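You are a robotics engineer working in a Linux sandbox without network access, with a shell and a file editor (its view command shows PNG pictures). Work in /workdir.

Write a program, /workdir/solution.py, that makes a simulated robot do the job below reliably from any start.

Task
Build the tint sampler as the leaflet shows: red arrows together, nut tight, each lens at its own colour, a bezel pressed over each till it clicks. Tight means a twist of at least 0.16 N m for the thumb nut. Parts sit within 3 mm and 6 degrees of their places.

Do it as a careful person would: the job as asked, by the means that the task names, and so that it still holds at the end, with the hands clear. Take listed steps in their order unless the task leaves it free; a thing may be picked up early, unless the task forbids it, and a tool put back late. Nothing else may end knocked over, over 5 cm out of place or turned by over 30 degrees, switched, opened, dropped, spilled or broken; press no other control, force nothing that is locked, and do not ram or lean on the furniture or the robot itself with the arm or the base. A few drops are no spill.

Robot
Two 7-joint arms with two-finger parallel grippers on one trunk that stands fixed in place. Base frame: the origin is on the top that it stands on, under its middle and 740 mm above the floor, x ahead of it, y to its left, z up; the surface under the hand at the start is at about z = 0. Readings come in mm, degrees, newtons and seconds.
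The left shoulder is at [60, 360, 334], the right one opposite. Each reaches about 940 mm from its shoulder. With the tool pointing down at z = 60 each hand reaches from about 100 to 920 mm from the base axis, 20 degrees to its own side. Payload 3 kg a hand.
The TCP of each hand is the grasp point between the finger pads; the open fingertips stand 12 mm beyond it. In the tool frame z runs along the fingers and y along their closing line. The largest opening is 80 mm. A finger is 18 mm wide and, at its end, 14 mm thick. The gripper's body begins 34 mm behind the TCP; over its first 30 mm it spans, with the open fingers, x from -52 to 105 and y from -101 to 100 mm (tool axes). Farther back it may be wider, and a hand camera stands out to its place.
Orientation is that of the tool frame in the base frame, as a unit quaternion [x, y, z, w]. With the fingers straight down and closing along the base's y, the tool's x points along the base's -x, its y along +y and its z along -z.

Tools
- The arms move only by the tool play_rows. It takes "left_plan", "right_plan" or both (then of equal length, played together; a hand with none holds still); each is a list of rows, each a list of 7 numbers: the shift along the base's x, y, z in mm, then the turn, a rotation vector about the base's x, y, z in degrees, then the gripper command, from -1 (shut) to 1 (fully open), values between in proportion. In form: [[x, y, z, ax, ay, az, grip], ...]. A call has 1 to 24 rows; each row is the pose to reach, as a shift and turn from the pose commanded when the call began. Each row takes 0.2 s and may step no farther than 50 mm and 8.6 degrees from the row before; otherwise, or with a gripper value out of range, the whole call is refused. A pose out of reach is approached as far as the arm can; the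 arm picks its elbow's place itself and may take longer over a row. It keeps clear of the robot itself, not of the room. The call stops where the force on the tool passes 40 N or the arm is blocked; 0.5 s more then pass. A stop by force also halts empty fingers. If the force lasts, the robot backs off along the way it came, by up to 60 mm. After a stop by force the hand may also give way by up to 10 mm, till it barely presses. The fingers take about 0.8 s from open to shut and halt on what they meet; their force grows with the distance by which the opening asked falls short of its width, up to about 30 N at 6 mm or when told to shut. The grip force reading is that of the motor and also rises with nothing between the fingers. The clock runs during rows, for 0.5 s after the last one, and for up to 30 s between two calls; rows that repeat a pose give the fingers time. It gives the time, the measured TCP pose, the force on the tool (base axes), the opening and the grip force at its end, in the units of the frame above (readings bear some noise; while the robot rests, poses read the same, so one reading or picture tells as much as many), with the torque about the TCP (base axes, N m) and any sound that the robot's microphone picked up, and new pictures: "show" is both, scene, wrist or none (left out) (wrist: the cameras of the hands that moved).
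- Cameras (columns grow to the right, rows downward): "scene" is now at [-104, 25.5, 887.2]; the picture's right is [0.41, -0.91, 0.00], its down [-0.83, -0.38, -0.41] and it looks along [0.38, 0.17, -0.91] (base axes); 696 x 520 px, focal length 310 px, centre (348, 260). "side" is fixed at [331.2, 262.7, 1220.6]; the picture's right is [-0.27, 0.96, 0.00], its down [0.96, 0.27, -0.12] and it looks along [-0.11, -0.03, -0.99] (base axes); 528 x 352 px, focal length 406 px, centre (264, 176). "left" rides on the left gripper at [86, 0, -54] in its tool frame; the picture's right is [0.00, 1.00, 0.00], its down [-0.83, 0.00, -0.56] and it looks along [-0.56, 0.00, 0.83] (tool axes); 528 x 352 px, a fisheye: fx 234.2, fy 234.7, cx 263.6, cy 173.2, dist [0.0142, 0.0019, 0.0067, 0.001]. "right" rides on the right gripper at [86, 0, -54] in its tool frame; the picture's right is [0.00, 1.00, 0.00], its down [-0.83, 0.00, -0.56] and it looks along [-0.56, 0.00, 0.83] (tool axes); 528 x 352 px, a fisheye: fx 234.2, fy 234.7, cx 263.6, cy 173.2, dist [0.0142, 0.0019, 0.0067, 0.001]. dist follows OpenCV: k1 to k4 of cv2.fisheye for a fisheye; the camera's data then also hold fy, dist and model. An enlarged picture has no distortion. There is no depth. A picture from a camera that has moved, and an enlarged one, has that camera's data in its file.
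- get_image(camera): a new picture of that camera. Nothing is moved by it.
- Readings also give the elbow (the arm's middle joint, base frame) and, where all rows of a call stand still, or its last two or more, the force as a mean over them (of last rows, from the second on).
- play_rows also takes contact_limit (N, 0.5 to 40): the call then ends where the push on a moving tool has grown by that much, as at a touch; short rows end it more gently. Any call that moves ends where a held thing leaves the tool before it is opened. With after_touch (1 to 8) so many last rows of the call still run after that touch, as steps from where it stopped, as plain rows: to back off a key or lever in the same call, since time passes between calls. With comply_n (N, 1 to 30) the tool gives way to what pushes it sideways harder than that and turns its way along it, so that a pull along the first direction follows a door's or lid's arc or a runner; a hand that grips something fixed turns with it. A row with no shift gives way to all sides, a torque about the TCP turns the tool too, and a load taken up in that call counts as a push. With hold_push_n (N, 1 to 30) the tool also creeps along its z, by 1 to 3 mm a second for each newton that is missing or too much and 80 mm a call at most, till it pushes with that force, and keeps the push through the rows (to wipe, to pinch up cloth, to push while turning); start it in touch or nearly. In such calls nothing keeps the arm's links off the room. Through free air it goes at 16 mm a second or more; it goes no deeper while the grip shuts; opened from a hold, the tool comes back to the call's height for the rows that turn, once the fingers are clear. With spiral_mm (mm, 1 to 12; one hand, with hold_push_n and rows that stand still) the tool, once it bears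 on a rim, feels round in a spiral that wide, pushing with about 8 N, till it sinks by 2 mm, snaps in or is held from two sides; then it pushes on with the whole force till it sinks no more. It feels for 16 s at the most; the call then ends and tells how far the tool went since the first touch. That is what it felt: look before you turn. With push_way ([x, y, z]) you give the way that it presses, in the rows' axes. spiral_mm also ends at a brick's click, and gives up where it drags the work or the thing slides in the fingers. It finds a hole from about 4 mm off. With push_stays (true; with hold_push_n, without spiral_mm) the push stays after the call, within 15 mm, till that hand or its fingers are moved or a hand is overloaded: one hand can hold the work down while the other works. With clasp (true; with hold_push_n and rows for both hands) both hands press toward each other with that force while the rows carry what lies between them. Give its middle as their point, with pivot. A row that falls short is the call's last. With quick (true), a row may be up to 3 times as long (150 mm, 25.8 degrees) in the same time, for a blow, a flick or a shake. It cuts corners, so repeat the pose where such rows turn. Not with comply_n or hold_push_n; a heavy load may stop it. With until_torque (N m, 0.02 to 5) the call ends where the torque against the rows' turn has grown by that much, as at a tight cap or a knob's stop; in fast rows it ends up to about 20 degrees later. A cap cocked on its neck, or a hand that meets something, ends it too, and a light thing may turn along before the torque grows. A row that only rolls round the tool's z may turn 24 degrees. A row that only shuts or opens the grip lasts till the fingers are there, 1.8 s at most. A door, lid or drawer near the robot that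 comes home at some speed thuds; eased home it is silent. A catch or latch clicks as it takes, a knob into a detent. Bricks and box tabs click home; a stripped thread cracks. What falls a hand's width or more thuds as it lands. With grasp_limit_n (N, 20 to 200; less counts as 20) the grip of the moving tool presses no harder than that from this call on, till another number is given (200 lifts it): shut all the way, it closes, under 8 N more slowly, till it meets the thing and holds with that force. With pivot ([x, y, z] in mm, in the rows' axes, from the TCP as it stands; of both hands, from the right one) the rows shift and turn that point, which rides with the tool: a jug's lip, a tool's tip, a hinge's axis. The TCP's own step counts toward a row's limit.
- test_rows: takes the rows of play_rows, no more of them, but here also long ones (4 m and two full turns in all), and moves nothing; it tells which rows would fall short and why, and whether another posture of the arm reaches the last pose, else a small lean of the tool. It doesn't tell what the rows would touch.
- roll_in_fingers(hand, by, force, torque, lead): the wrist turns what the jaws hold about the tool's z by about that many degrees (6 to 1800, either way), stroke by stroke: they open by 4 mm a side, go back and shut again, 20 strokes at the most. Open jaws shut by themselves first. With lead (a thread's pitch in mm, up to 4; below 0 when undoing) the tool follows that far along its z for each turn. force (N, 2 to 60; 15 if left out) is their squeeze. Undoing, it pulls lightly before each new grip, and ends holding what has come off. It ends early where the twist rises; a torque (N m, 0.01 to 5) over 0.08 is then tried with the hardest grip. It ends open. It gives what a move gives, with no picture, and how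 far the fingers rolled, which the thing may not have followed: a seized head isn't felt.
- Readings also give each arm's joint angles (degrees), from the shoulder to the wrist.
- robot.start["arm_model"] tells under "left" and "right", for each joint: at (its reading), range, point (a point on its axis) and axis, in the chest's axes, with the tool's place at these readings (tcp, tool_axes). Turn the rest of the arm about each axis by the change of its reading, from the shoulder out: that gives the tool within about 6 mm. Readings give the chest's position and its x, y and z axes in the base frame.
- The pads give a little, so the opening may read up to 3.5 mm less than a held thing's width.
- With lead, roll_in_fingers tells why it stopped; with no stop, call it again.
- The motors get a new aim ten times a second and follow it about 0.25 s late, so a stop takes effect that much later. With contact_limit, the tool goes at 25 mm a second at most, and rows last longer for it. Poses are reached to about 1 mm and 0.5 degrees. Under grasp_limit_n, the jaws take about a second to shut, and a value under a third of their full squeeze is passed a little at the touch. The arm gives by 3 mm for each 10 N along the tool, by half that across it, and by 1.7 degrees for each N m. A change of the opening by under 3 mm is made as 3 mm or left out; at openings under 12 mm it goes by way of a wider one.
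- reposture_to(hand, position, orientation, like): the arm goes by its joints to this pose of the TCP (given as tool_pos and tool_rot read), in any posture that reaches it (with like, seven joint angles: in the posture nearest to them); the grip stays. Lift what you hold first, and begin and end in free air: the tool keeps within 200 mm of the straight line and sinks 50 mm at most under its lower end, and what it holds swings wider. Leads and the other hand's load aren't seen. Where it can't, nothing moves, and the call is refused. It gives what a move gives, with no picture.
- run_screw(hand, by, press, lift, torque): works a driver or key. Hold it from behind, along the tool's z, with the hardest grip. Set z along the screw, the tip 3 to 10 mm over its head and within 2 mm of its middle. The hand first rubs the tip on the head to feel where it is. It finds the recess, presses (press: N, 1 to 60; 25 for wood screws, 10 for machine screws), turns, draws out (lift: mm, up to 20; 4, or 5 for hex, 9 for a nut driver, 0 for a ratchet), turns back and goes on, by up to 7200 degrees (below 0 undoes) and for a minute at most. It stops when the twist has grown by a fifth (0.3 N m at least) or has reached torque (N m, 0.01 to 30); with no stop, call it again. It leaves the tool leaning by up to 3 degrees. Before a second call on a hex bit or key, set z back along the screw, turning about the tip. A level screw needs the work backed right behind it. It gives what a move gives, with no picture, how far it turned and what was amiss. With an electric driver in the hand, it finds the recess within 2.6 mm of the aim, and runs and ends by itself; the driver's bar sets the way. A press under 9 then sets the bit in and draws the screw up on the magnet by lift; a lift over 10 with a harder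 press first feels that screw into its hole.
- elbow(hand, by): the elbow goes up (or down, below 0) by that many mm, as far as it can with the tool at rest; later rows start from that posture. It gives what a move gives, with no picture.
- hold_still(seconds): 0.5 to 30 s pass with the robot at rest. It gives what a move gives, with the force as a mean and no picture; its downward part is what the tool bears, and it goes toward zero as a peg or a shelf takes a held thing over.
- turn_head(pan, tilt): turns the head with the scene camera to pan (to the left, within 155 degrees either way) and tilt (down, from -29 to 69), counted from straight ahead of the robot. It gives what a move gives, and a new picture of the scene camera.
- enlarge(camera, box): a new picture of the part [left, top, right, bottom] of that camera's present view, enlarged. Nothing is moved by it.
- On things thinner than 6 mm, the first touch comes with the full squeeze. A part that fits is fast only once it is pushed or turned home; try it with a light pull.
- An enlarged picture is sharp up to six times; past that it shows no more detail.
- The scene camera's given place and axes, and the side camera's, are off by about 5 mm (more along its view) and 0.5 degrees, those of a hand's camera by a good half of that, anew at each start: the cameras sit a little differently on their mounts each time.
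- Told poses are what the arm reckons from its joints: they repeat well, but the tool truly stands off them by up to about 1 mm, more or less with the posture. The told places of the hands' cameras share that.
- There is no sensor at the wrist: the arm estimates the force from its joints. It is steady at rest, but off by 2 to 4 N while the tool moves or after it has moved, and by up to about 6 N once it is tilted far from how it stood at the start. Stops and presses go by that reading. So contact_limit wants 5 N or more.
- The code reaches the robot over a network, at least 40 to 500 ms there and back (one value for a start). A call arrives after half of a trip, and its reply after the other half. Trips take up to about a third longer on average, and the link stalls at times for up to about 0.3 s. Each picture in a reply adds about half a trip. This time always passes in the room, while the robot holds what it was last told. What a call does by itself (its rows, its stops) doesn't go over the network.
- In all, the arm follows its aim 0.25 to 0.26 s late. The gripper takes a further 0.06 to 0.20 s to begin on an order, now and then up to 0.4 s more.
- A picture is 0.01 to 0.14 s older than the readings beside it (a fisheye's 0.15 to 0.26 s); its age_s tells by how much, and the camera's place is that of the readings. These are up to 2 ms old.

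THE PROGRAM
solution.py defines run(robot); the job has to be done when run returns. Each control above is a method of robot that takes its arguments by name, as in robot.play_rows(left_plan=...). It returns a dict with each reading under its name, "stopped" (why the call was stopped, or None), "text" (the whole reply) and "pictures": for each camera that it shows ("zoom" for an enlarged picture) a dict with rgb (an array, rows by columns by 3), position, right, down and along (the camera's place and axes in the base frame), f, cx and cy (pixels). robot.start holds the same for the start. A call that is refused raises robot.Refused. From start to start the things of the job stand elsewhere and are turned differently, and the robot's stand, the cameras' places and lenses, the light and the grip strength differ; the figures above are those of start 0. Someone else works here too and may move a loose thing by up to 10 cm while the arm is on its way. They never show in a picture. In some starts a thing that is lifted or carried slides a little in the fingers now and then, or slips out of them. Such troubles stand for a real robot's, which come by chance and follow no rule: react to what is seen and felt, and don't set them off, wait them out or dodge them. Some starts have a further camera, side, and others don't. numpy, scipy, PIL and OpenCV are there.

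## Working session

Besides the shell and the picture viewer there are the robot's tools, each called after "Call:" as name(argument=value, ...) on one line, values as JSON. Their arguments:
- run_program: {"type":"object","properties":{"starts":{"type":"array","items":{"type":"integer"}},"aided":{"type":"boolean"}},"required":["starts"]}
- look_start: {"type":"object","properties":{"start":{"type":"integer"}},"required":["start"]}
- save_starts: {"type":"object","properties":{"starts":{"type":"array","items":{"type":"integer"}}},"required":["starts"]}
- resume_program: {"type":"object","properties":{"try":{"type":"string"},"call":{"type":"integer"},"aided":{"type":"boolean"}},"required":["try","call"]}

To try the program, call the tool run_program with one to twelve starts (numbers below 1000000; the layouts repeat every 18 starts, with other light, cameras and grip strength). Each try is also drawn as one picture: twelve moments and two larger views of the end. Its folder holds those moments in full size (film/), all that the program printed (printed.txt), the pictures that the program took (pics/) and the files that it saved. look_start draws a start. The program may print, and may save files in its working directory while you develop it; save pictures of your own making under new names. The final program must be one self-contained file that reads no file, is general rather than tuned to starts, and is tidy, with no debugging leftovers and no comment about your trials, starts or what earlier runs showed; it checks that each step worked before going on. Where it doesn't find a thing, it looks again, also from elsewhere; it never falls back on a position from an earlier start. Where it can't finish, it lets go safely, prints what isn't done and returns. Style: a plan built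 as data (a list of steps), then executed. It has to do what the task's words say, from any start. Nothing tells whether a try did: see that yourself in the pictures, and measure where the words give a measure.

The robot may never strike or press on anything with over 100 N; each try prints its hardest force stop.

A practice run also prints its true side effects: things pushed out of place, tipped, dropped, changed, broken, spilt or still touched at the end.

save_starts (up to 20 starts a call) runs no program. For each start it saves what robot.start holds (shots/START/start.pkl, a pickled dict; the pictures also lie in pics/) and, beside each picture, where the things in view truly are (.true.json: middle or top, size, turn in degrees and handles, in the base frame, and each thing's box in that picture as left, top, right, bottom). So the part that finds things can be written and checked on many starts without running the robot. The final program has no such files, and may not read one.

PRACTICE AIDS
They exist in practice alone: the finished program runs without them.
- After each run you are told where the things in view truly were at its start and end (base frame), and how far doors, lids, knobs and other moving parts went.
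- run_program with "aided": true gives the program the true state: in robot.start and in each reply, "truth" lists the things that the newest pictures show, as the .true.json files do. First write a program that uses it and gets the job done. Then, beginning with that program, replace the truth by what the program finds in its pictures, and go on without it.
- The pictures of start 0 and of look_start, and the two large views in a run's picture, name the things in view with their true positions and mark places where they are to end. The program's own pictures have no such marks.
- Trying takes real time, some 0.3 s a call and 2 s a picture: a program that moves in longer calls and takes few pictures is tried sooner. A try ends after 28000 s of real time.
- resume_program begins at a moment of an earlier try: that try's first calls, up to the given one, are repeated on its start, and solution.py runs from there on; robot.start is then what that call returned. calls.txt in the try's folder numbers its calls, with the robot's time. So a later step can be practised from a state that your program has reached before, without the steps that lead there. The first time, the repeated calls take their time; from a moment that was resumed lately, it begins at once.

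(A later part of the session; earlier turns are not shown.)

```bash
cd /workdir; cat src/d_find.py src/h_stock.py
```

```text
# ---------------------------------------------------------------- finding things

def flat(*heights):
    return [level(height * UP) for height in heights]


def leaning(heights, tilts):
    return [level(height * UP, yaw).turned(tilt * heading(yaw + 90)) for height, tilt, yaw in grid(heights, tilts, range(0, 360, 30))]


def matches(view, shape, lies, centre, reach):
    """Where a shape matches the edges within reach of a point: Fits, the best first.

    lies are the poses, at x = y = 0, in which it may lie. The search runs in the picture as it would look from above.
    """
    centre, eye = np.array([*centre[:2], np.mean([lie.p[2] for lie in lies]) + shape.height]), view.camera.p
    step = min(3.0, shape.radius / 20)
    half = int((reach + 1.4 * shape.radius) / step)
    offsets = step * np.arange(-half, half + 1)
    pixels = view.project(centre + grid(offsets, offsets, [0])).reshape(len(offsets), -1, 2)
    zoom = step * view.scale(centre)
    smooth = cv2.GaussianBlur(view.rgb, (0, 0), 0.35 * zoom)
    from_above = cv2.remap(smooth, (pixels - 0.5).astype(np.float32), None, cv2.INTER_LINEAR)
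    field = widened(thin_edges(from_above, max(1.0, 0.7 / zoom)) * view.shows(pixels), 1.2)

    def flattened(points):
        return (eye + (points - eye) * (centre[2] - eye[2]) / (points[:, 2:] - eye[2]) - centre)[:, :2] / step

    found = []
    for lie in lies:
        growth = (centre[2] - eye[2]) / (lie.p[2] + shape.height - eye[2])
        pose = lie.shifted((eye + (centre - eye) / growth) * [1, 1, 0])
        outline = visible(shape, pose, view)
        points = flattened(pose(outline.points))
        along = unit(flattened(pose(outline.points + 0.1 * outline.tangents)) - points)
        size = int(np.abs(points).max()) + 1
        pattern = np.zeros((2 * size + 1, 2 * size + 1), complex)
        np.add.at(pattern, tuple(np.round(points).astype(int).T + size), (along[:, 0] - 1j * along[:, 1]) ** 2)
        scores = sum(cv2.filter2D(part(field).astype(np.float32), -1, part(pattern), borderType=cv2.BORDER_CONSTANT)
                     for part in (np.real, np.imag)) / len(points)
        for row, column in np.argwhere((scores == maximum_filter(scores, 15)) & (scores > 0.3)):
            shift = np.array([offsets[row], offsets[column], 0.0])
            if np.abs(shift).max() <= reach:
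                found.append(Fit(pose.shifted(shift / growth), float(scores[row, column])))
    return sorted(found, key=lambda fit: -fit.support)


def find_leaflet(view):
    """The leaflet is the sloping sheet that is whiter than all that lies round it."""
    white = cv2.GaussianBlur(view.rgb.min(2), (0, 0), 1.5) / np.percentile(view.rgb.min(2), 95)

    def whiteness(points):
        at = np.clip(view.project(points), 0, view.size - 1).astype(int)
        return white[at[..., 1], at[..., 0]]

    best = np.array([500.0, 0.0, 0.0])
    for reach, step in (([250, 650, 30], [14, 14, 5]), ([15, 15, 5], [3, 3, 1])):
        tries = best + grid(*(np.arange(-r, r + 1, s) for r, s in zip(reach, step)))
        axes, places = turn(tries[:, 2:] * UP).transpose(0, 2, 1), tries[:, None] * [1, 1, 0]
        inside, outside = (whiteness(leaflet_border(margin) @ axes + places) for margin in (-9, 9))
        scores = np.clip(inside - outside, -0.4, 0.4).mean(1)
        best = tries[scores.argmax()]
    return Fit(level(best * [1, 1, 0], best[2]), float(scores.max() / 0.4))


def redness(colours):
    return (colours[..., 0] - colours[..., 1:].max(-1)) / (colours.sum(-1) + 30)


def ring_colour(view, pose, radii, height):
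    """The median colour on rings round a part's axis; NaN if they are out of sight."""
    colours = view.colours(pose(np.vstack([circle(0, 0, height, radius).points for radius in radii])))
    return np.median(colours, 0) if len(colours) else np.full(3, np.nan)


def facing_arrow(view, kind, pose):
    """The pose of the foot or the wheel, turned so that its x axis points at the red arrow; None if none shows."""
    radius, height, step = (118.0, FOOT_TOP, 0.25) if kind == "foot" else (103.5, PLATE, 45.0)
    angles = np.arange(0.0, 360.0, step)
    patch = grid([radius - 2.5, radius, radius + 2.5], np.arange(-3.0, 3.1), [height])
    pixels = view.project(pose(patch @ turn(angles[:, None] * UP).transpose(0, 2, 1)))
    red = (redness(view.sample(pixels)) * view.shows(pixels)).mean(1)
    return pose.turned(angles[red.argmax()] * UP) if red.max() > np.median(red) + 0.07 else None


def unlikeness(colours, names):
    """How far each colour is from each of the named tints."""
    return np.nan_to_num(((unit(np.array(colours))[:, None] - unit(np.array([TINTS[name] for name in names]))) ** 2).sum(-1))


def read_dots(view, wheel):
    """For each colour, the number of the pocket that has its dot."""
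    eye, colours = wheel.inverse()(view.camera.p), []
    for centre in DOTS:
        seen = view.colours(wheel(in_sight(circle(*centre, 6.0), eye, SHAPES["wheel"].tubes).points))
        colours.append(np.median(seen, 0) if len(seen) else np.full(3, np.nan))
    if np.isnan(colours).any(1).sum() > 1:
        return None
    return {list(TINTS)[name]: int(pocket) for pocket, name in zip(*linear_sum_assignment(unlikeness(colours, TINTS)))}


def holds_lens(view, pocket):
    """A lens lightens the dark ledge that it lies on."""
    away = bearing(pocket.inverse()(view.camera.p)) + 180
    ledge = view.colours(pocket(18.8 * heading(away + np.arange(-60, 61, 5)) + LENS_EDGE * UP))
    return len(ledge) > 0 and np.median(ledge.max(1)) > 1.4 * ring_colour(view, pocket, [26, 28], 0).max()


# How each kind is looked for from afar: the ways that it may lie, and the least support that counts.
FROM_AFAR = {
    "foot": (flat(0), 0.5),
    "wheel": ([level([0, 0, 0], yaw) for yaw in range(0, 45, 5)], 0.45),
    "nut": (flat(0), 0.5),
    "bezel": (flat(0), 0.58),
    "lens": (flat(PEG_TOP) + leaning([PEG_TOP], [40]), 0.52),
}
Sighting = namedtuple("Sighting", "kind pose support colour rough")


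def sightings(view, kind, centre, reach, rough):
    """All that looks like a thing of this kind within reach of a point."""
    shape, (lies, least) = SHAPES[kind], FROM_AFAR[kind]
    found, seen = [], []
    for pose, support in matches(view, shape, lies, centre, reach):
        if support < least or any(apart(pose.p, other) < 0.6 * shape.radius for other in seen):
            continue
        seen.append(pose.p)
        colour = ring_colour(view, pose, shape.radius * np.array([0.65, 0.75, 0.85]), shape.height)
        if kind in ("foot", "wheel"):
            pose = facing_arrow(view, kind, view.locate(shape, pose, np.array([3, 3, 0.5, 0.05, 0.05, 3])).pose)
        if pose and (kind != "nut" or redness(colour) > 0.15):
            found.append(Sighting(kind, level(pose.p, pose.yaw), support - 0.002 * pose.tilt, colour, rough))
    return found


def pinpoint(view, thing, reach):
    """Exactly how a thing lies, from a close view of the place where it is expected; None if it isn't there."""
    shape, near = SHAPES[thing.kind], thing.pose
    if thing.kind == "foot":
        guesses = [([level([0, 0, 0], near.yaw)], [2, 2, 0.7, 0.1, 0.1, 0.01])]
    elif thing.kind == "wheel":
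        guesses = [([level(z * UP, near.yaw + off) for z, off in grid([0, FOOT_TOP], [-4, 0, 4])], [2, 2, 1, 0.1, 0.1, 2])]
    else:
        heights = np.arange(0, 60 if thing.kind == "nut" else 36, 4)
        guesses = [(flat(*heights), [1.5, 1.5, 2, 0.1, 0.1, 0.1]), (flat(*heights), [2, 2, 3, 5, 5, 0.1]),
                   (leaning(heights[1::3], [20, 40]), [2.5, 2.5, 4, 6, 6, 0.1])]
    best = Fit(None, 0.55)
    for lies, spread in guesses:
        for guess in matches(view, shape, lies, near.p, reach)[:3]:
            fit = view.locate(shape, guess.pose, np.array(spread))
            best = fit if fit.support > best.support + 0.02 else best
        if best.support > 0.9:
            break
    if best.pose and thing.kind in ("foot", "wheel"):
        return facing_arrow(view, thing.kind, best.pose) or best.pose
    return best.pose


def bare_places(view, mat):
    """Places where the table shows nothing but the mat's colour, and how far that holds round each."""
    step, xs, ys = 10.0, np.arange(0.0, 700.0, 10.0), np.arange(-800.0, 800.0, 10.0)
    places = grid(xs, ys, [0])
    pixels = view.project(places)
    bare = (np.linalg.norm(unit(view.sample(pixels)) - unit(mat), axis=1) < 0.15) & view.shows(pixels)
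    room = step * distance_transform_edt(np.pad(bare.reshape(len(xs), -1), 1))[1:-1, 1:-1]
    return places, room.ravel()


# ---------------------------------------------------------------- taking stock

TILES, TILE_REACH = grid([100, 500], [-600, -200, 200, 600], [0]), 200.0
# Places and yaws from which the left hand looks round when the head's camera isn't enough; the right one mirrors them.
LOOKOUTS = [([430, 640, 400], -150), ([420, 130, 400], 180), ([150, 760, 400], -120)]


class Stock:
    """Knows where the parts are, and looks for them when that is in doubt."""

    def __init__(self, link, room):
        self.link, self.room = link, room
        self.foot, self.wheel, self.nut = Thing("foot"), Thing("wheel"), Thing("nut")
        self.lenses = {colour: Thing("lens", colour) for colour in TINTS}
        self.bezels = [Thing("bezel") for _ in POCKETS]
        self.parts = [self.foot, self.wheel, self.nut, *self.bezels, *self.lenses.values()]
        room.things += self.parts
        self.in_doubt = True
        self.drift = np.zeros(3)  # by how much the head's camera misplaces things
        self.decoys = []  # kinds and places that looked right from afar only
        self.bare = None

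    def loose(self, kind):
        return [thing for thing in self.parts if thing.kind == kind and (thing.seat is None or kind == "foot")]

    def views(self, whole, enlarge):
        """Enlarged views, with their centres, of the tiles and the large parts that a camera sees."""
        border = leaflet_border(10)
        leaflet = self.room.leaflet(np.vstack([border, border * [1, 1, 0]]))
        whole.hide(leaflet)
        large = [found.pose.p for kind in ("foot", "wheel") if self.loose(kind)
                 for found in matches(whole, SHAPES[kind], FROM_AFAR[kind][0], [300, 0], 750)[:1]]
        for centre, reach in [(centre, 30.0) for centre in large] + [(tile, TILE_REACH) for tile in TILES]:
            pixels = whole.project(centre + grid(*[np.linspace(-reach, reach, 5)] * 2, [0]))
            if whole.shows(pixels).mean() > 0.4 and (whole.fisheye is None or whole.scale(centre) > 0.3):
                margin = reach + (35 if reach == TILE_REACH else FOOT_RADIUS)
                view = enlarge(centre + grid([-margin, margin], [-margin, margin], [0]))
                view.hide(leaflet)
                yield view, centre, reach

    def head_views(self):
        for hand in self.room.hands:
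            self.room.park(hand)
        for pan, tilt in ((0, 62), (15, 55), (-15, 55)):
            picture = self.link("turn_head", pan=pan, tilt=tilt)["pictures"]["scene"]
            whole = View(picture, told_camera(picture).shifted(self.drift))
            leaflet = find_leaflet(whole)
            if leaflet.support > 0.4:
                self.room.leaflet, self.overview = leaflet.pose, whole
                return self.views(whole, lambda points: self.link.enlarged("scene", whole, whole.project(points)))
        raise Setback("the leaflet is nowhere to be seen")

    def rounds(self):
        """The views of a search, one standpoint after another."""
        yield self.head_views(), True
        for place, yaw in LOOKOUTS:
            for hand in sorted(self.room.hands, key=lambda hand: self.hidden_side() * hand.outward, reverse=True):
                posture = hand.chain.solve(np.multiply(place, [1, hand.outward, 1]), yaw * hand.outward)[0]
                self.room.travel(Stance(1, posture, hand))
                hand.grip(FULL_OPENING)
                yield self.views(hand.look(), hand.look), False

    def hidden_side(self):
        """The side on which the bench reaches farther, as the foot's place tells."""
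        return self.foot.pose.p[1] if self.foot.pose else 1.0

    def likeliest(self, sighted):
        """For each kind, the best sightings that are no decoys and don't overlap what is known or each other."""
        mounted = self.wheel.seat is not None
        taken = [(thing.pose.p, SHAPES[thing.kind].radius) for thing in self.parts if thing.seat and thing.kind in SMALL]
        chosen = {kind: [] for kind in FROM_AFAR}
        for kind, best in chosen.items():
            radius = SHAPES[kind].radius
            decoys = [place for other, place in self.decoys if other == kind]
            decoys += list(self.wheel.pose(POCKETS)) if mounted and kind == "lens" else []
            for found in sorted((found for found in sighted if found.kind == kind), key=lambda found: -found.support):
                free = all(apart(found.pose.p, place) > max(size, radius) for place, size in taken) or kind == "foot"
                if free and len(best) < len(self.loose(kind)) and all(apart(found.pose.p, at) > 15 for at in decoys):
                    best.append(found)
                    taken += [(found.pose.p, radius)] * (kind in SMALL or not mounted)
        return chosen

    def adopt(self, kind, found):
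        """Gives each loose thing of a kind the sighting that suits its colour and its last place best."""
        things = self.loose(kind)
        costs = np.array([[0.05 * (not thing.pose or apart(thing.pose.p, one.pose.p) > 25) for thing in things] for one in found])
        if kind == "lens":
            costs += unlikeness([one.colour for one in found], [thing.colour for thing in things])
        for one, thing in zip(*linear_sum_assignment(costs)):
            thing, one = things[thing], found[one]
            if not thing.seat:
                thing.pose, thing.rough = one.pose, one.rough
            elif apart(thing.pose.p, one.pose.p) > 6 or abs(wrap(thing.pose.yaw - one.pose.yaw)) > 5:
                self.move_sampler(one.pose.shifted(FOOT_TOP * UP))

    def survey(self):
        """Looks for the loose parts from one standpoint after another, till none is missing."""
        sighted = []
        for views, rough in self.rounds():
            sighted += [found for view, centre, reach in views for kind in FROM_AFAR if self.loose(kind)
                        for found in sightings(view, kind, centre, reach, rough)]
            chosen = self.likeliest(sighted)
            for kind, found in chosen.items():
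                if found:
                    self.adopt(kind, found)
            if all(len(found) == len(self.loose(kind)) for kind, found in chosen.items()):
                break
        else:
            if not all(thing.pose for thing in self.parts):
                raise Setback("not found: " + ", ".join(thing.name for thing in self.parts if not thing.pose))
        if self.bare is None:
            self.note_fixtures()
        self.in_doubt = False

    def note_fixtures(self):
        """Notes the pegs that the lenses lie on, and the bare places on the mat."""
        for lens in self.lenses.values():
            self.room.things.append(Thing("peg", pose=level(lens.pose.p * [1, 1, 0])))
            self.room.things[-1].rough = lens.rough
        mat = np.nanmedian([ring_colour(self.overview, bezel.pose, [36, 40], 0) for bezel in self.bezels], 0)
        self.bare = bare_places(self.overview, mat)

    def correct(self, thing, pose):
        """Takes a close sighting over. What the head's camera saw along with the thing is off by as much."""
        if thing.rough and abs(pose.p[2] - thing.pose.p[2]) < 5:
            error = (pose.p - thing.pose.p) * [1, 1, 0]
            self.drift += error
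            self.room.leaflet = self.room.leaflet.shifted(error)
            for other in self.room.things:
                other.pose = other.pose.shifted(error * other.rough)
        thing.pose, thing.rough = pose, False

    def miss(self, thing):
        self.in_doubt = True
        self.decoys = self.decoys[-1:] + [(thing.kind, thing.pose.p)] * (thing.kind in ("lens", "bezel"))
        raise Setback(f"the {thing.name} is not where it was")

    def fit(self, thing, seat):
        thing.seat, thing.pose, thing.rough = seat, self.wheel.pose @ seat, False

    def move_sampler(self, wheel):
        for thing in self.parts:
            thing.pose = wheel @ thing.seat if thing.seat else thing.pose

    def refit_sampler(self, view):
        """Finds the mounted wheel anew in a close view."""
        covered = [apart(POCKETS, bezel.seat.p).argmin() for bezel in self.bezels if bezel.seat]
        guess = level([*self.wheel.pose.p[:2], FOOT_TOP], self.wheel.pose.yaw)
        fit = view.locate(wheel_shape(covered, bool(self.nut.seat)), guess, np.array([3, 3, 0.8, 0.1, 0.1, 1.5]))
        if fit.support < 0.42:
            self.miss(self.wheel)
        self.move_sampler(level(fit.pose.p, fit.pose.yaw))
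```

```bash
cd /workdir; cat src/i_handle.py src/j_job.py
```

```text
# ---------------------------------------------------------------- handling parts

# How each kind is held: the opening on the way down, the reading with it in the fingers, and the height of the
# grasp point over its underside.
Grip = namedtuple("Grip", "wide width height")
GRIPS = {"wheel": Grip(50.0, 33.0, 20.0), "nut": Grip(44.0, 28.8, 16.0),
         "lens": Grip(52.0, 37.9, 12.3), "bezel": Grip(65.0, 50.9, 14.3)}
ASKEW = 4.0  # a part that leans more than this in the fingers is laid down and taken again
AT_SEAT = 7.0  # a part that lies nearer than this to its seat is worked into it where it lies
SEARCH = 30.0  # how far from its expected place a close look seeks a thing


def grips(hand, kind):
    return abs(hand.width - GRIPS[kind].width) < 3.0


def grasp_point(kind, pose):
    """Where the grasp point goes for a part that lies so; the fingers reach lower on one that leans."""
    middle = SHAPES[kind].height / 2 if kind != "wheel" else 0.0
    return pose(middle * UP) + (GRIPS[kind].height - middle - np.interp(pose.tilt, [10, 35], [0, 5])) * UP


def grasp_yaws(pose):
    """A part that leans is taken at the ends of its level diameter."""
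    return ALL_YAWS if pose.tilt < 8 else bearing(pose.R[:, 2]) + grid([0, 180], [-8, 0, 8]).sum(1)


class Handler:
    """Picks parts up, carries them and lets them go."""

    def __init__(self, room, stock):
        self.room, self.stock, self.hands = room, stock, room.hands

    def stance(self, hands, place, opening, yaws=ALL_YAWS, lean=0.0):
        """The best stance of these hands over a place; an arm that is out already is preferred."""
        options = [best_of(self.room.stances(hand, place, opening, yaws, lean)) for hand in hands]
        return max(options, key=lambda stance: stance.merit * (1 if stance.hand.parked else 2))

    def sight(self, hand, thing):
        """Finds exactly how a thing under the hand lies, and returns the view."""
        shape = SHAPES[thing.kind]
        view = hand.look(None if shape.radius > 100 else envelope(level(thing.pose.p), shape.radius + SEARCH, shape.height))
        pose = pinpoint(view, thing, SEARCH)
        if pose is None:
            self.stock.miss(thing)
        self.stock.correct(thing, pose)
        return view

    def visit(self, thing, yaws=ALL_YAWS):
        """Brings a hand over a thing and looks at it; returns the hand and its view."""
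        hand = self.room.travel(self.stance(self.hands, [*thing.pose.p[:2], HOVER], FULL_OPENING, yaws))
        hand.grip(FULL_OPENING)
        return hand, self.sight(hand, thing)

    def on_sampler(self, thing):
        return apart(thing.pose.p, self.stock.foot.pose.p) < FOOT_RADIUS

    def choose(self, things, seat):
        """The thing, and the stance over it, from which a hand best brings it to a seat; also whether it can."""
        options = []
        for hand, thing in ((hand, thing) for hand in self.hands for thing in things):
            grip, yaws = GRIPS[thing.kind], grasp_yaws(thing.pose)
            takes = self.room.stances(hand, grasp_point(thing.kind, thing.pose), grip.wide, yaws)
            if thing.kind == "wheel":
                puts = self.room.stances(hand, grasp_point("wheel", seat), grip.wide, yaws + seat.yaw - thing.pose.yaw)
            else:
                puts = [best_of(self.room.stances(hand, grasp_point(thing.kind, seat), grip.wide))] * len(takes)
            for take, put in zip(takes, puts):
                merit = min(take.merit, put.merit) + 0.1 * (take.merit + put.merit) if put.merit > 0 else 1e-3 * take.merit
                merit *= (1 if hand.parked else 1.6) * (1000 if self.on_sampler(thing) else 1)
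                options.append((merit if take.merit > 0 else -1, thing, take, put.merit > 0))
            if thing.kind != "wheel" and best_of(takes).merit < 15:
                take = best_of(self.room.stances(hand, grasp_point(thing.kind, thing.pose), grip.wide, yaws, LEAN))
                options.append((0.4 * take.merit, thing, take, False))
        return best_of(options)[1:]

    def pick(self, thing, stance, seat=None):
        """Takes a thing that lies under the stance and lifts it, unless it is at its seat already."""
        grip = GRIPS[thing.kind]
        hand = self.room.travel(stance)
        hand.grip(grip.wide)
        view, yaw = self.sight(hand, thing), hand.yaw
        if seat and apart(thing.pose.p, seat.p) < AT_SEAT:
            raise Setback(f"the {thing.name} lies at its seat")
        if np.abs(wrap(grasp_yaws(thing.pose) - yaw)).min() > 8:
            raise Setback(f"the {thing.name} leans")
        x, y, z = grasp_point(thing.kind, thing.pose)
        if not hand.lower(hand.at([x, y, max(z, TIP + 0.5 + 0.14 * hand.lean)])):
            for side in (-1, 1):
                x, y, z = hand.pose([0, side * (grip.wide / 2 + 7), TIP])
                self.room.snags = self.room.snags[-3:] + [(x, y, 3.0, z + 2)]
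            raise Setback(f"the fingers met something beside the {thing.name}")
        hand.grip(SHUT)
        if not grips(hand, thing.kind):
            raise Setback(f"the fingers did not get the {thing.name}")
        pose = thing.pose if thing.kind == "wheel" else thing.pose @ level([0, 0, 0], yaw - thing.pose.yaw)
        hand.hold = hand.pose.inverse() @ pose
        if self.on_sampler(thing):
            hand.move(hand.aim.shifted(10 * UP), contact_limit=9)
        hand.load = thing
        hand.rise()
        self.check_load(hand)
        return view

    def note_loss(self, hand):
        """If the load has left the fingers, it has to be looked for."""
        if hand.load and not grips(hand, hand.load.kind):
            hand.load.pose = level([*hand.pose.p[:2], 0], hand.load.pose.yaw)
            hand.load, self.stock.in_doubt = None, True

    def check_load(self, hand):
        name = hand.load.name
        self.note_loss(hand)
        if not hand.load:
            raise Setback(f"the {name} slipped out of the fingers")

    def fetch(self, things, seat):
        """Gets one of the things into a hand that can bring it to the seat, by way of the mat if need be."""
        for _ in range(3):
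            thing, stance, direct = self.choose(things, seat)
            view = self.pick(thing, stance, seat)
            if direct and thing.pose.tilt < ASKEW:
                return stance.hand, view
            self.lay_down(stance.hand)
            things = [thing]
        raise Setback(f"no hand can bring the {thing.name} to its place")

    def carry(self, hand, seat, stance=None):
        """Takes the load over its seat, in the best stance unless one is given."""
        kind = hand.load.kind
        yaws = ALL_YAWS if kind != "wheel" else [seat.yaw + hand.yaw - (hand.pose @ hand.hold).yaw]
        self.room.travel(stance or self.stance([hand], grasp_point(kind, seat), GRIPS[kind].wide, yaws))
        self.check_load(hand)

    def refit_hold(self, hand, view):
        """Finds how the load sits in the fingers, and masks it in the view."""
        shape = SHAPES[hand.load.kind]
        spread = [2, 2, 1, 1, 1, 2] if hand.load.kind == "wheel" else [1.8, 0.8, 1, 1, 2.5, 0.1]
        fit = view.locate(shape, hand.pose @ hand.hold, np.array(spread))
        if fit.support > 0.5:
            hand.hold = hand.pose.inverse() @ fit.pose
        if fit.support < 0.5 or fit.pose.tilt > ASKEW:
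            raise Setback(f"the {hand.load.name} has shifted in the fingers")
        view.hide(envelope(fit.pose, shape.radius + 2, shape.height + 1))

    def goal(self, hand, seat):
        """The tool's pose with the load at its seat; a round part keeps its yaw."""
        yaw = seat.yaw if hand.load.kind == "wheel" else (hand.pose @ hand.hold).yaw
        return level(seat.p, yaw) @ hand.hold.inverse()

    def line_up(self, hand, seat, height, stance=None):
        """Holds the load this high over a seat on the wheel, looks at both, and returns the tool's goal."""
        wheel, shape = self.stock.wheel, SHAPES[hand.load.kind]
        self.carry(hand, wheel.pose @ seat, stance)
        hand.move(self.goal(hand, wheel.pose @ seat).shifted(height * UP))
        view = hand.look(np.vstack([envelope(hand.pose @ hand.hold, shape.radius + 5, shape.height), envelope(wheel.pose @ seat, 50, 0)]))
        self.check_load(hand)
        self.refit_hold(hand, view)
        self.stock.refit_sampler(view)
        return self.goal(hand, wheel.pose @ seat)

    def let_go(self, hand):
        """Opens the fingers and takes the hand up."""
        if hand.load:
            hand.load.pose, hand.load = hand.pose @ hand.hold, None
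        if hand.opening == SHUT:
            hand.grip(round(hand.width + 10))
        hand.rise()

    def lay_down(self, hand):
        """Lays the load on a bare place of the mat, where both hands reach it if there is such a place."""
        thing, (places, bare), posts = hand.load, self.stock.bare, self.room.posts()[1:]
        shape, grip = SHAPES[thing.kind], GRIPS[thing.kind]
        room = np.minimum(bare, (apart(places[:, None], posts) - posts[:, 2]).min(1))
        places = [*places[(room > shape.radius + 35) & (places[:, :2] % 40 == 0).all(1)]]
        places += [thing.pose.p * [1, 1, 0]] * int(thing.pose.p[2] < 3)
        options = []
        for place in sorted(places, key=lambda place: apart(place, hand.pose.p)):
            own, other = (self.stance([one], place + grip.height * UP, grip.wide, lean=one.lean * (one is hand))
                          for one in sorted(self.hands, key=lambda one: one is not hand))
            options.append((min(own.merit, 12) * (1.0 if other.merit > 5 else 0.1), own))
            if options[-1][0] == 12:
                break
        if not options:
            raise Setback(f"there is no room to lay the {thing.name} down")
        self.room.travel(best_of(options)[1])
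        self.check_load(hand)
        lowest = envelope(hand.pose @ hand.hold, shape.radius, 0)[:, 2].min()
        hand.lower(hand.aim.shifted(-min(lowest - 0.5, hand.aim.p[2] - TIP - 0.5) * UP))
        self.let_go(hand)
        thing.pose = level(thing.pose.p * [1, 1, 0], thing.pose.yaw)

    def free_hands(self):
        """Leaves both hands empty and at least at their hovering height."""
        for hand in self.hands:
            self.note_loss(hand)
            if hand.load:
                hand.rise()
                self.lay_down(hand)
            self.let_go(hand)


# ---------------------------------------------------------------- the job

NUT_START = 8.5  # how far the nut rides above the hub when it meets the thread
TIGHT = 0.3  # N m; well over what is asked, since the twist reading is coarse
TRIES = 8


class Job:
    """The steps of the leaflet. Each may be begun again after a setback."""

    def __init__(self, robot):
        self.link = Link(robot)
        self.hands = [Hand(self.link, side) for side in ("left", "right")]
        self.room = Room(self.hands)
        self.stock = Stock(self.link, self.room)
        self.handler = Handler(self.room, self.stock)
        self.pockets = None  # for each colour, the seat of its lens and bezel in the wheel's frame
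        self.snaps_before = {}  # for each colour, the snaps heard before its bezel's turn came

    def get_ready(self):
        for hand in self.hands:
            hand.rise(hand.berth[2])
        for hand in self.hands:
            self.room.park(hand)
        for hand in self.hands:
            hand.grip(FULL_OPENING)
            hand.calibrate()

    def mount_wheel(self):
        stock, handler, wheel = self.stock, self.handler, self.stock.wheel
        handler.visit(stock.foot, stock.foot.pose.yaw + grid([-70, 70], range(-45, 46, 15)).sum(1))
        seat = level([*stock.foot.pose.p[:2], stock.foot.pose.p[2] + FOOT_TOP], stock.foot.pose.yaw)
        if apart(wheel.pose.p, seat.p) > AT_SEAT:
            hand, view = handler.fetch([wheel], seat)
            dots = read_dots(view, wheel.pose)
            if dots is None:
                raise Setback("the wheel's dots can't be read")
            self.pockets = {colour: Pose(POCKETS[pocket]) for colour, pocket in dots.items()}
            handler.carry(hand, seat)
            handler.refit_hold(hand, hand.look(envelope(hand.pose @ hand.hold, 80, 0)))
            goal = handler.goal(hand, seat)
            hand.move(goal.shifted((HOVER - goal.p[2]) * UP))
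            if not hand.lower(goal.shifted(27 * UP)) or hand.rock_down(goal, 27, -0.5) > 2.5:
                raise Setback("the wheel did not go onto the post")
            handler.let_go(hand)
        else:
            hand = next(hand for hand in self.hands if not hand.parked)
        view = handler.sight(hand, wheel)
        if np.linalg.norm(wheel.pose.p - seat.p) > 3 or abs(wrap(wheel.pose.yaw - seat.yaw)) > 5:
            raise Setback("the wheel does not sit right")
        stock.fit(wheel, Pose([0, 0, 0]))
        stock.fit(stock.foot, Pose(-FOOT_TOP * UP))

    def start_nut(self):
        """Sets the nut on the stud and turns it into the thread."""
        handler, seat = self.handler, Pose((HUB_TOP + NUT_START) * UP)
        hand, _ = handler.fetch([self.stock.nut], self.stock.wheel.pose @ seat)
        stance, span = self.room.swivel(hand, grasp_point("nut", self.stock.wheel.pose @ seat), GRIPS["nut"].wide)
        goal = handler.line_up(hand, seat, 14, stance)
        if not hand.lower(goal.shifted(6 * UP)) or hand.rock_down(goal, 6, -1.5) > 2.2:
            raise Setback("the nut did not go onto the stud")
        hand.load = None
        self.stock.fit(self.stock.nut, seat)
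        hand.screw(span)
        handler.let_go(hand)

    def twist(self, hand, count):
        """Turns on in small steps; yields the twist reading after each."""
        for _ in range(count):
            hand.screw(5.0)
            yield hand.reading("wrist_torque")[2]

    def proves_tight(self, hand):
        """Takes the nut and turns it on slowly, till the twist is surely enough."""
        idle = np.mean(list(self.twist(hand, 4)))
        self.take_nut(hand)
        twists = [0.0, 0.0]
        for reading in self.twist(hand, 14):
            twists.append(reading - idle)
            if np.mean(twists[-3:]) > TIGHT:
                return True
        return False

    def take_nut(self, hand):
        hand.grip(SHUT)
        if not grips(hand, "nut"):
            raise Setback("the fingers did not get the nut")

    def fasten_nut(self):
        stock, handler, nut = self.stock, self.handler, self.stock.nut
        if apart(nut.pose.p, stock.wheel.pose.p) > AT_SEAT:
            self.start_nut()
        stance, span = max((self.room.swivel(hand, grasp_point("nut", nut.pose), GRIPS["nut"].wide) for hand in self.hands),
                           key=lambda option: option[0].merit * (1 if option[0].hand.parked else 1.3))
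        snug = tight = False
        for _ in range(int(3600 / max(span, 60)) + 4):
            hand = self.room.travel(stance)
            hand.grip(GRIPS["nut"].wide)
            nut.seat = None
            handler.sight(hand, nut)
            place = stock.wheel.pose.inverse()(nut.pose.p)
            if apart(place) > AT_SEAT:
                raise Setback("the nut has come off the stud")
            nut.seat = Pose(place * UP)
            if tight and place[2] > HUB_TOP + 2.5:
                raise Setback("the nut is stuck above the hub")
            if tight:
                return
            if not hand.lower(hand.at(grasp_point("nut", nut.pose))):
                raise Setback("the fingers met something beside the nut")
            if snug:
                snug = tight = self.proves_tight(hand)
            else:
                self.take_nut(hand)
                snug = bool(hand.screw(span, until_torque=0.25)["stopped"])
            handler.let_go(hand)
        raise Setback("the nut does not get tight")

    def offset(self, thing, seat):
        """Where a part lies as seen from its seat."""
        return (self.stock.wheel.pose @ seat).inverse()(thing.pose.p)

    def seat_lens(self, colour):
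        stock, handler, lens, seat = self.stock, self.handler, self.stock.lenses[colour], self.pockets[colour]
        if apart(self.offset(lens, seat)) > AT_SEAT:
            hand, _ = handler.fetch([lens], stock.wheel.pose @ seat)
            goal = handler.line_up(hand, seat, 30)
            if not hand.lower(goal.shifted(7 * UP)):
                raise Setback(f"the {lens.name} met something over its pocket")
            tips_on_rim = RIM_TOP - PLATE - (goal.p[2] - TIP - (stock.wheel.pose @ seat).p[2])
            height = hand.rock_down(goal, 7, max(tips_on_rim, 0) - 1.3)
            hand.play([goal.shifted(height * UP)])
            handler.let_go(hand)
            view = handler.sight(hand, lens)
        else:
            hand, view = handler.visit(lens)
        for _ in range(3):
            stock.refit_sampler(view)
            off = self.offset(lens, seat)
            if apart(off) > AT_SEAT:
                break
            if lens.pose.tilt < 2.5 and np.linalg.norm(off) < 2.5:
                if not holds_lens(view, stock.wheel.pose @ seat):
                    stock.miss(lens)
                return stock.fit(lens, seat)
            hand = self.centre_lens(lens, stock.wheel.pose @ seat)
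            view = handler.sight(hand, lens)
        raise Setback(f"the {lens.name} is not in its pocket")

    def centre_lens(self, lens, pocket):
        """Closes the fingers round a lens that rests on its pocket's rim, so that it slides in."""
        yaws = bearing(lens.pose.p - pocket.p) + grid([-90, 90], [-15, 0, 15]).sum(1)
        place = pocket.p + (RIM_TOP - PLATE + TIP + 0.6) * UP
        hand = self.room.travel(self.handler.stance(self.hands, place + 3 * UP, 58.0, yaws))
        hand.grip(58.0)
        hand.lower(hand.at(place))
        hand.grip(2 * LENS_RADIUS - 1)
        hand.grip(GRIPS["lens"].wide)
        hand.rise()
        return hand

    def press(self, hand, pose):
        """Presses down from a pose, harder and harder, till something snaps."""
        before = self.link.snaps
        for depth in (3.5, 7.0, 10.0, 13.0):
            stopped = hand.play(hand.way(pose.shifted(-depth * UP), 1.5))["stopped"]
            if stopped or self.link.snaps > before or np.linalg.norm(hand.reading("wrist_force")) > 30:
                break
        hand.play([pose])

    def press_bezel(self, colour):
        stock, handler, seat = self.stock, self.handler, self.pockets[colour]
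        before = self.snaps_before.setdefault(colour, self.link.snaps)
        bezel = min(stock.loose("bezel"), key=lambda bezel: apart(self.offset(bezel, seat)))
        if apart(self.offset(bezel, seat)) > AT_SEAT:
            hand, _ = handler.fetch(stock.loose("bezel"), stock.wheel.pose @ seat)
            bezel = hand.load
            for _ in range(3):
                goal = handler.line_up(hand, seat, 32)
                if hand.lower(goal.shifted(7 * UP)) and hand.rock_down(goal, 7, -0.5) < 2.0 or self.link.snaps > before:
                    break
                hand.rise()
            else:
                raise Setback("the bezel does not go over the rim")
            bezel.pose, hand.load = stock.wheel.pose @ seat, None
            if self.link.snaps == before:
                self.press(hand, goal)
            handler.let_go(hand)
            view = handler.sight(hand, bezel)
        else:
            hand, view = handler.visit(bezel)
        if self.link.snaps == before and apart(self.offset(bezel, seat)) < 2.5:
            top = bezel.pose.p + (BEZEL_TOP + TIP) * UP
            hand.grip(2 * BEZEL_HOLE + 1)
            above = hand.at(top)
            hand.move(above.shifted(2 * UP))
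            self.press(hand, above)
            hand.rise()
            handler.sight(hand, bezel)
        if self.link.snaps == before or np.linalg.norm(self.offset(bezel, seat)) > 3:
            handler.pick(bezel, handler.choose([bezel], stock.wheel.pose @ seat)[1])
            raise Setback("the bezel did not click")
        stock.fit(bezel, seat)

    def stand_clear(self):
        for hand in self.hands:
            self.room.park(hand)

    def attempt(self, step):
        """Does a step, and begins it again after a setback; returns the last setback if it can't be done."""
        for failures in range(TRIES):
            self.room.whim = 3.0 * failures
            try:
                self.handler.free_hands()
                if step.needs_parts and self.stock.in_doubt:
                    self.stock.survey()
                return step.action(self, *step.arguments)
            except Setback as setback:
                print(f"{step.title}: {setback}")
                reason = setback
        return reason


Step = namedtuple("Step", "title action arguments needs_parts", defaults=((), True))
PLAN = [
    Step("get the hands ready", Job.get_ready, needs_parts=False),
    Step("put the wheel on the foot, arrows together", Job.mount_wheel),
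    Step("screw the thumb nut tight", Job.fasten_nut),
    *(Step(f"seat the {colour} lens", Job.seat_lens, (colour,)) for colour in TINTS),
    *(Step(f"press a bezel over the {colour} lens", Job.press_bezel, (colour,)) for colour in TINTS),
    Step("take the hands clear", Job.stand_clear, needs_parts=False),
]


def run(robot):
    job = Job(robot)
    for number, step in enumerate(PLAN):
        if job.attempt(step):
            job.attempt(PLAN[-1])
            print("Not done:", "; ".join(step.title for step in PLAN[number:-1] or [step]))
            return
    print("The tint sampler is built.")
```

```bash
cd /workdir; cat src/e_arm.py src/f_hand.py; cat src/z_debug.py
```

```text
# ---------------------------------------------------------------- the arms

TIP = 11.5  # from the grasp point to the fingertips
FULL_OPENING = 80.0
HOVER = 90.0  # the height of the grasp point from which a hand goes straight down
ROW_SHIFT, ROW_TURN, ROW_ROLL, ROWS = 40.0, 8.0, 23.0, 24
STRETCHED, FOLDED = 35.0, 172.0  # the elbow's readings at which the arm is nearly straight and nearly shut


def spin(axis, degrees):
    """Rotation matrices about one axis by each of the angles."""
    cross = np.cross(np.eye(3), axis)
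    a = np.radians(degrees)[:, None, None]
    return np.eye(3) + np.sin(a) * cross + (1 - np.cos(a)) * (cross @ cross)


def angle_between(a, b):
    return np.arccos(np.clip(unit(a) @ unit(b), -1, 1))


class Chain:
    """An arm's kinematics, for many postures at once.

    The wrist sits to one side of the tool's axis. Its swing round that axis, which is 0 with the wrist
    between the tool and the shoulder, picks one of the postures that reach a pose.
    """

    def __init__(self, model, chest):
        self.zero, self.range = np.array(model["at"]), np.array(model["range"])
        self.range[3] = STRETCHED, FOLDED
        self.points = chest(model["point"])
        self.axes = unit(np.array(model["axis"]) @ chest.R.T)
        self.tool = chest @ Pose(model["tcp"], Rotation.from_matrix(np.transpose(model["tool_axes"])).as_matrix())
        self.shoulder, _, upper_end, elbow, wrist = self.points[:5]
        down = self.tool.R[:, 2]
        self.drop = (self.tool.p - wrist) @ down
        aside = self.tool.p - wrist - self.drop * down
        self.offset = np.linalg.norm(aside)
        self.bones = np.linalg.norm([elbow - self.shoulder, wrist - elbow], axis=1)
        hinge = np.cross(upper_end - self.shoulder, elbow - upper_end)
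        senses = np.array([UP, hinge, upper_end - self.shoulder, hinge, wrist - elbow, np.cross(aside, down), down])
        self.directions = np.vstack([self.axes * np.sign(dot(self.axes, senses)), self.tool.R[:, 0]])
        self.bends = angle_between(self.directions[2], elbow - self.shoulder), \
            angle_between(self.directions[4], wrist - elbow)

    def forward(self, postures):
        """The joints' points and directions, and the tool's place and axes."""
        R, p = np.tile(np.eye(3), (len(postures), 1, 1)), np.zeros((len(postures), 3))
        points, directions = [], []
        for point, axis, direction, change in zip(self.points, self.axes, self.directions, (postures - self.zero).T):
            points.append(R @ point + p)
            directions.append(R @ direction)
            R = R @ spin(axis, change)
            p = points[-1] - R @ point
        return np.stack(points, 1), np.stack(directions, 1), R @ self.tool.p + p, R @ self.tool.R

    def solve(self, places, yaws, swings=0.0, flips=1.0, lean=0.0):
        """The postures that point the tool down at these places; NaN where there is none.

        A flip of -1 gives the same place of the elbow with the shoulder turned the other way round.
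        """
        places, yaws, swings = np.broadcast_arrays(np.atleast_2d(places), np.c_[yaws], np.c_[swings])
        tool = tool_axes(yaws[:, 0], lean)
        down = tool[:, :, 2]
        flange = places - self.drop * down - self.shoulder
        across = unit(np.cross(heading(bearing(flange) + swings[:, 0]), down))
        span = flange - self.offset * np.cross(down, across)
        length, along = np.linalg.norm(span, axis=1, keepdims=True), unit(span)
        upper, lower = self.bones
        with np.errstate(invalid="ignore", divide="ignore"):
            rise = np.arccos((upper ** 2 + length ** 2 - lower ** 2) / (2 * upper * length)) + self.bends[0]
            fall = np.arccos((lower ** 2 + length ** 2 - upper ** 2) / (2 * lower * length)) + self.bends[1]
            side = unit(across - dot(across, along) * along)
            out = dot(along, across) / np.tan(fall) / dot(side, across)
            top = np.cross(along, side)
            elbow = out * side + np.sqrt(1 - out ** 2) * top * np.sign(top[:, 2:])
        upper_arm, hinge = np.cos(rise) * along + np.sin(rise) * elbow, np.cross(elbow, along)
        pitch = unit(np.cross(UP, upper_arm))
        wanted = [pitch * np.sign(dot(pitch, hinge)) * np.c_[flips], upper_arm, hinge,
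                  np.cos(fall) * along - np.sin(fall) * elbow, across, down, tool[:, :, 0]]
        R, changes = np.tile(np.eye(3), (len(places), 1, 1)), []
        for axis, direction, want in zip(self.axes, self.directions[1:], wanted):
            have = R @ direction
            changes.append(np.degrees(np.arctan2(dot(R @ axis, np.cross(have, want)), dot(have, want)))[:, 0])
            R = R @ spin(axis, changes[-1])
        middle = self.range.mean(1)
        return middle + wrap(self.zero + np.transpose(changes) - middle)

    def slack(self, postures):
        """How far the tightest joint is from its end; joints that turn far in a short move count for less.

        With the elbow out to one side, the forearm meets the shoulder before the elbow is shut.
        """
        above, below = postures - self.range[:, 0], self.range[:, 1] - postures
        below[:, 3] = 2 * (below[:, 3] - 7 * np.sin(np.radians(postures[:, 2])) ** 4)
        return np.nan_to_num(np.minimum(above, below) / [5, 2, 5, 1, 2, 1, 2], nan=-90.0).min(1)


# ---------------------------------------------------------------- the hands

MOUNT = Pose([86.2, 0.0, -53.8], turn([0, -34.22, 0]) @ [[0, -1, 0], [1, 0, 0], [0, 0, 1]])
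SHUT = 0.0


class Setback(Exception):
    """Something went wrong that another try may mend."""


class Refusal(Setback):
    """The robot would not do a call; nothing has moved."""


class Link:
    """The robot, with its newest readings and the number of snaps that it has heard."""

    def __init__(self, robot):
        self.robot, self.readings, self.snaps = robot, robot.start, 0

    def __call__(self, control, **arguments):
        try:
            reply = getattr(self.robot, control)(**arguments)
        except self.robot.Refused as refusal:
            raise Refusal(f"{control} was refused: {refusal}") from None
        if "left_tool_pos" in reply:
            self.readings = reply
        self.snaps += "snap" in str(reply.get("heard"))
        return reply

    def enlarged(self, name, whole, pixels):
        """An enlarged view of the square round these pixels of a camera's whole view."""
        low, high = np.clip(pixels.min(0), 0, whole.size), np.clip(pixels.max(0), 0, whole.size)
        half = np.clip((high - low).max() / 2, whole.size[0] / 12, whole.size[1] / 2)
        middle = np.clip((low + high) / 2, half, whole.size - half)
        box = [int(round(edge)) for edge in (*(middle - half), *(middle + half))]
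        return View(self("enlarge", camera=name, box=box)["pictures"]["zoom"], whole.camera)


def pad_shape(width):
    """The borders of the black finger pads, in the tool frame."""
    borders = [([8.64, 9.33, -6.0], [8.64, 9.33, 7.5]), ([7.0, 8.25, -6.55], [-7.5, 8.25, -6.55]),
               ([8.64, 2.5, 8.5], [8.64, 7.5, 8.5]), ([-8.64, 2.5, -6.55], [-8.64, 7.5, -6.55])]
    edges = [line(*(np.add(ends, [0, width / 2, 0]) * [1, side, 1])) for ends in borders for side in (-1, 1)]
    return Shape(joined(edges), [], width / 2, 0.0)


class Hand:
    """One arm with its gripper and camera. Its aim is the pose that the tool would take in free air."""

    def __init__(self, link, side):
        start = link.robot.start
        self.link, self.side, self.lens = link, side, start["pictures"][side]
        self.chain = Chain(start["arm_model"][side], Pose(start["chest position"], np.transpose(start["chest axes"])))
        self.outward = np.sign(self.chain.shoulder[1])
        self.berth = self.chain.shoulder * [1, 1, 0] + [0, 580 * self.outward, 330]
        self.mount, self.aim, self.opening, self.lean = MOUNT, self.pose, FULL_OPENING, 0.0
        self.load = self.hold = None  # the thing in the fingers, and its pose in the tool frame

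    def reading(self, name):
        return np.array(self.link.readings[f"{self.side}_{name}"], float)

    @property
    def pose(self):
        return Pose(self.reading("tool_pos"), Rotation.from_quat(self.reading("tool_rot")).as_matrix())

    @property
    def yaw(self):
        return self.pose.yaw + 180

    @property
    def posture(self):
        return self.reading("joint angles")

    @property
    def width(self):
        return float(self.reading("width"))

    @property
    def parked(self):
        return apart(self.pose.p, self.berth) < 20

    def at(self, place):
        """The tool at a place, turned as it is now."""
        return Pose(place, tool_axes(self.yaw, self.lean))

    def play(self, poses, **options):
        """Plays one row for each pose."""
        grip = 2 * self.opening / FULL_OPENING - 1
        rows = [[*(pose.p - self.aim.p), *turn_of(pose.R @ self.aim.R.T), grip] for pose in poses]
        reply = self.link("play_rows", **{f"{self.side}_plan": np.round(rows, 3).tolist()}, **options)
        self.aim = self.pose if reply["stopped"] else poses[-1]
        return reply

    def way(self, goal, step=ROW_SHIFT, start=None):
        """Poses along the straight way to the goal."""
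        start = start or self.aim
        shift, spin_by = goal.p - start.p, turn_of(goal.R @ start.R.T)
        count = int(max(np.linalg.norm(shift) / step, np.linalg.norm(spin_by) / ROW_TURN)) + 1
        return [start.turned(spin_by * share).shifted(shift * share) for share in np.arange(1, count + 1) / count]

    def move(self, goal, step=ROW_SHIFT, **options):
        """Goes straight to a pose in free air."""
        for _ in range(3):
            rows = self.way(goal, step) + [goal]
            for first in range(0, len(rows), ROWS):
                stopped = self.play(rows[first:first + ROWS], **options)["stopped"]
                if stopped:
                    raise Setback(f"the {self.side} hand stopped: {stopped}")
            self.aim = self.pose
            if np.linalg.norm(self.aim.p - goal.p) < 1.0:
                return
        if np.linalg.norm(self.aim.p - goal.p) > 3.0:
            raise Setback(f"the {self.side} hand fell short of its goal")

    def lower(self, goal):
        """Goes down to a pose, feeling its way over the last stretch; False if it met something."""
        if self.aim.p[2] > goal.p[2] + 28:
            self.move(goal.shifted(25 * UP))
        return not self.play(self.way(goal, 5.0) + [goal], contact_limit=7)["stopped"]

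    def rise(self, height=HOVER):
        if self.pose.p[2] < height - 3:
            self.move(Pose([*self.pose.p[:2], height], self.pose.R))

    def rock_down(self, goal, high, low):
        """Goes from one height over a pose to another, rocking so that a held part finds its way in.

        Returns how far above the pose the tool ends.
        """
        rocks = 4.0 * np.sin(0.4 * np.pi * np.arange(21)) * (0.6 if self.load.kind == "wheel" else 1.0)
        rows = [goal.turned(rock * UP).shifted(z * UP) for rock, z in zip(rocks, np.linspace(high, low, len(rocks)))]
        self.play(rows, contact_limit=16)
        return self.pose.p[2] - goal.p[2]

    def screw(self, angle, **options):
        """Turns clockwise, and sinks as the thread does."""
        shares = np.linspace(0, 1, int(angle / ROW_ROLL) + 2)[1:]
        return self.play([self.aim.turned(-by * UP).shifted(-PITCH * by / 360 * UP) for by in angle * shares], **options)

    def grip(self, opening):
        if opening != self.opening:
            self.opening = opening
            self.play([self.aim])

    def take_posture(self, posture, splits=3):
        """Goes by the joints to a posture; in shorter legs if the robot refuses the whole way."""
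        points, _, place, axes = self.chain.forward(posture[None])
        try:
            reply = self.link("reposture_to", hand=self.side, position=place[0].tolist(), like=posture.tolist(),
                              orientation=Rotation.from_matrix(axes[0]).as_quat().tolist())
        except Refusal:
            if not splits:
                raise
            self.take_posture((self.posture + posture) / 2, splits - 1)
            return self.take_posture(posture, splits - 1)
        self.aim = self.pose
        if reply["stopped"] or np.linalg.norm(self.reading("elbow") - points[0, 3]) > 60:
            raise Setback(f"the {self.side} arm did not reach its posture: {reply['stopped']}")

    def look(self, points=None):
        """The camera's view, enlarged round the points if there are any, with the hand masked."""
        tool = self.pose
        if points is None:
            view = View(self.link("get_image", camera=self.side)["pictures"][self.side], tool @ self.mount)
        else:
            whole = View(self.lens, tool @ self.mount)
            view = self.link.enlarged(self.side, whole, whole.project(points))
        for side in (-1, 1):
            outward = np.array([1, side, 1])
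            pad = grid([-9.5, 9.5], self.width / 2 + np.array([-0.5, 15.0]), [-7.0, 10.0])
            root = grid([-12.0, 12.0], self.width / 2 + np.array([10.0, 30.0]), [-36.0])
            view.hide(tool(pad * outward))
            view.hide(tool(np.vstack([pad[pad[:, 2] < 0], root]) * outward))
        for y in range(-120, 120, 20):
            view.hide(tool(grid([-25.0, 25.0], [y, y + 20], [-32.0, -60.0])))
        return view

    def calibrate(self):
        """Finds where the camera truly sits from its picture of the open fingers."""
        shape, whole = pad_shape(self.width), View(self.lens, MOUNT)
        view = self.link.enlarged(self.side, whole, whole.project(1.2 * shape.outline.points))
        fit = view.locate(shape, Pose([0, 0, 0]), np.array([3.0, 3.0, 3.0, 0.05, 0.05, 0.05]))
        if fit.support > 0.6:
            self.mount = fit.pose.inverse() @ MOUNT
        return fit.support > 0.6




# ---- development trace
import pickle as _pk, time as _tm
np.set_printoptions(precision=2, suppress=True, linewidth=200)
_T = open('trace.txt', 'w', buffering=1); _S = {'n': 0, 'link': None}
def _log(*a): print('%6.1f' % (_S['link'].readings['time_s'] if _S['link'] else 0), *a, file=_T)
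def _p(P): return 'None' if P is None else '%s yaw %.1f tilt %.1f' % (P.p, P.yaw, P.tilt)
def _keep(view, tag):
    _S['n'] += 1; name = 'v%03d_%s' % (_S['n'], tag)
    d = dict(view.__dict__); d['rgb'] = d['rgb'].astype(np.uint8); d['camera'] = (view.camera.p, view.camera.R)
    _pk.dump(d, open(name + '.pkl', 'wb')); return name
def _wrap(owner, name, after=None, before=None):
    f = owner[name] if isinstance(owner, dict) else getattr(owner, name)
    def g(*a, **k):
        if before: before(*a, **k)
        r = f(*a, **k)
        if after: after(r, *a, **k)
        return r
    owner.__setitem__(name, g) if isinstance(owner, dict) else setattr(owner, name, g)
def _call(r, link, control, **k):
    _S['link'] = link; _S['calls'] = _S.get('calls', 0) + 1
    if r.get('stopped') or r.get('heard'): _log('   ! call', _S['calls'], control, r.get('stopped'), r.get('heard'))
_wrap(Link, '__call__', _call)
_wrap(Job, 'attempt', before=lambda job, step: _log('== STEP', step.title, 'call', _S.get('calls', 0)))
_wrap(Setback, '__init__', before=lambda s, *a: _log('   SETBACK', *a, 'call', _S.get('calls', 0)))
_last = {}
_wrap(View, 'locate', lambda r, *a: _last.update(fit=r, all=_last.get('all', []) + [round(r.support, 2)]))
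_wrap(globals(), 'pinpoint', lambda r, view, thing, reach: _log('  sight', thing.name, _p(r), 'was', thing.pose.p, _last['all'], _keep(view, thing.kind)), lambda *a: _last.update(all=[]))
_wrap(Stock, 'refit_sampler', lambda r, s, view: _log('  wheel', _p(s.wheel.pose), 'sup %.2f' % _last['fit'].support), lambda s, view: None)
_wrap(Handler, 'refit_hold', lambda r, s, h, view: _log('  hold', h.hold.p, 'tilt %.1f' % h.hold.tilt, 'sup %.2f' % _last['fit'].support, 'w', h.width), lambda s, h, view: _log('  look', _keep(view, 'hold')))
_wrap(Hand, 'rock_down', lambda r, h, goal, *a: _log('  rock', a, '%.2f' % r, 'xy', (h.pose.p - goal.p)[:2], 'F', h.reading('wrist_force'), 'w', h.width))
_wrap(Hand, 'screw', lambda r, h, angle, **k: _log('  screw', angle, 'z %.1f' % h.pose.p[2], 'Tz', h.reading('wrist_torque')[2], 'F', h.reading('wrist_force'), h.posture.round()))
_wrap(Hand, 'calibrate', lambda r, h: _log('  calibrate', r, h.mount.p))
_wrap(Room, 'travel', lambda r, room, st: _log('  travel', st.hand.side, 'merit %.1f' % st.merit, st.hand.pose.p.round(), 'yaw %.0f' % st.hand.yaw, st.hand.posture.round()))
_wrap(Stock, 'survey', lambda r, s: _log('  survey', [(t.name, *t.pose.p[:2].round().tolist()) for t in s.parts if t.seat is None]))
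_wrap(Stock, 'likeliest', lambda r, s, x: _log('  round', {k: [round(f.support, 2) for f in v] for k, v in r.items() if v}))
_wrap(Job, 'press', lambda r, job, h, pose: _log('  pressed', '%.2f' % (h.pose.p[2] - pose.p[2]), 'w', h.width))
_wrap(Stock, 'fit', before=lambda s, thing, seat: _log('  FIT', thing.name, (s.wheel.pose @ seat).inverse()(thing.pose.p), 'tilt %.1f' % thing.pose.tilt))

def _tp(h, q, *s, o=Hand.take_posture):
    a = h.posture
    try: o(h, q, *s)
    except Setback as e:
        _log('   LEG', h.side, a.round().tolist(), q.round().tolist(), h.load and h.load.name); raise
Hand.take_posture = _tp
```

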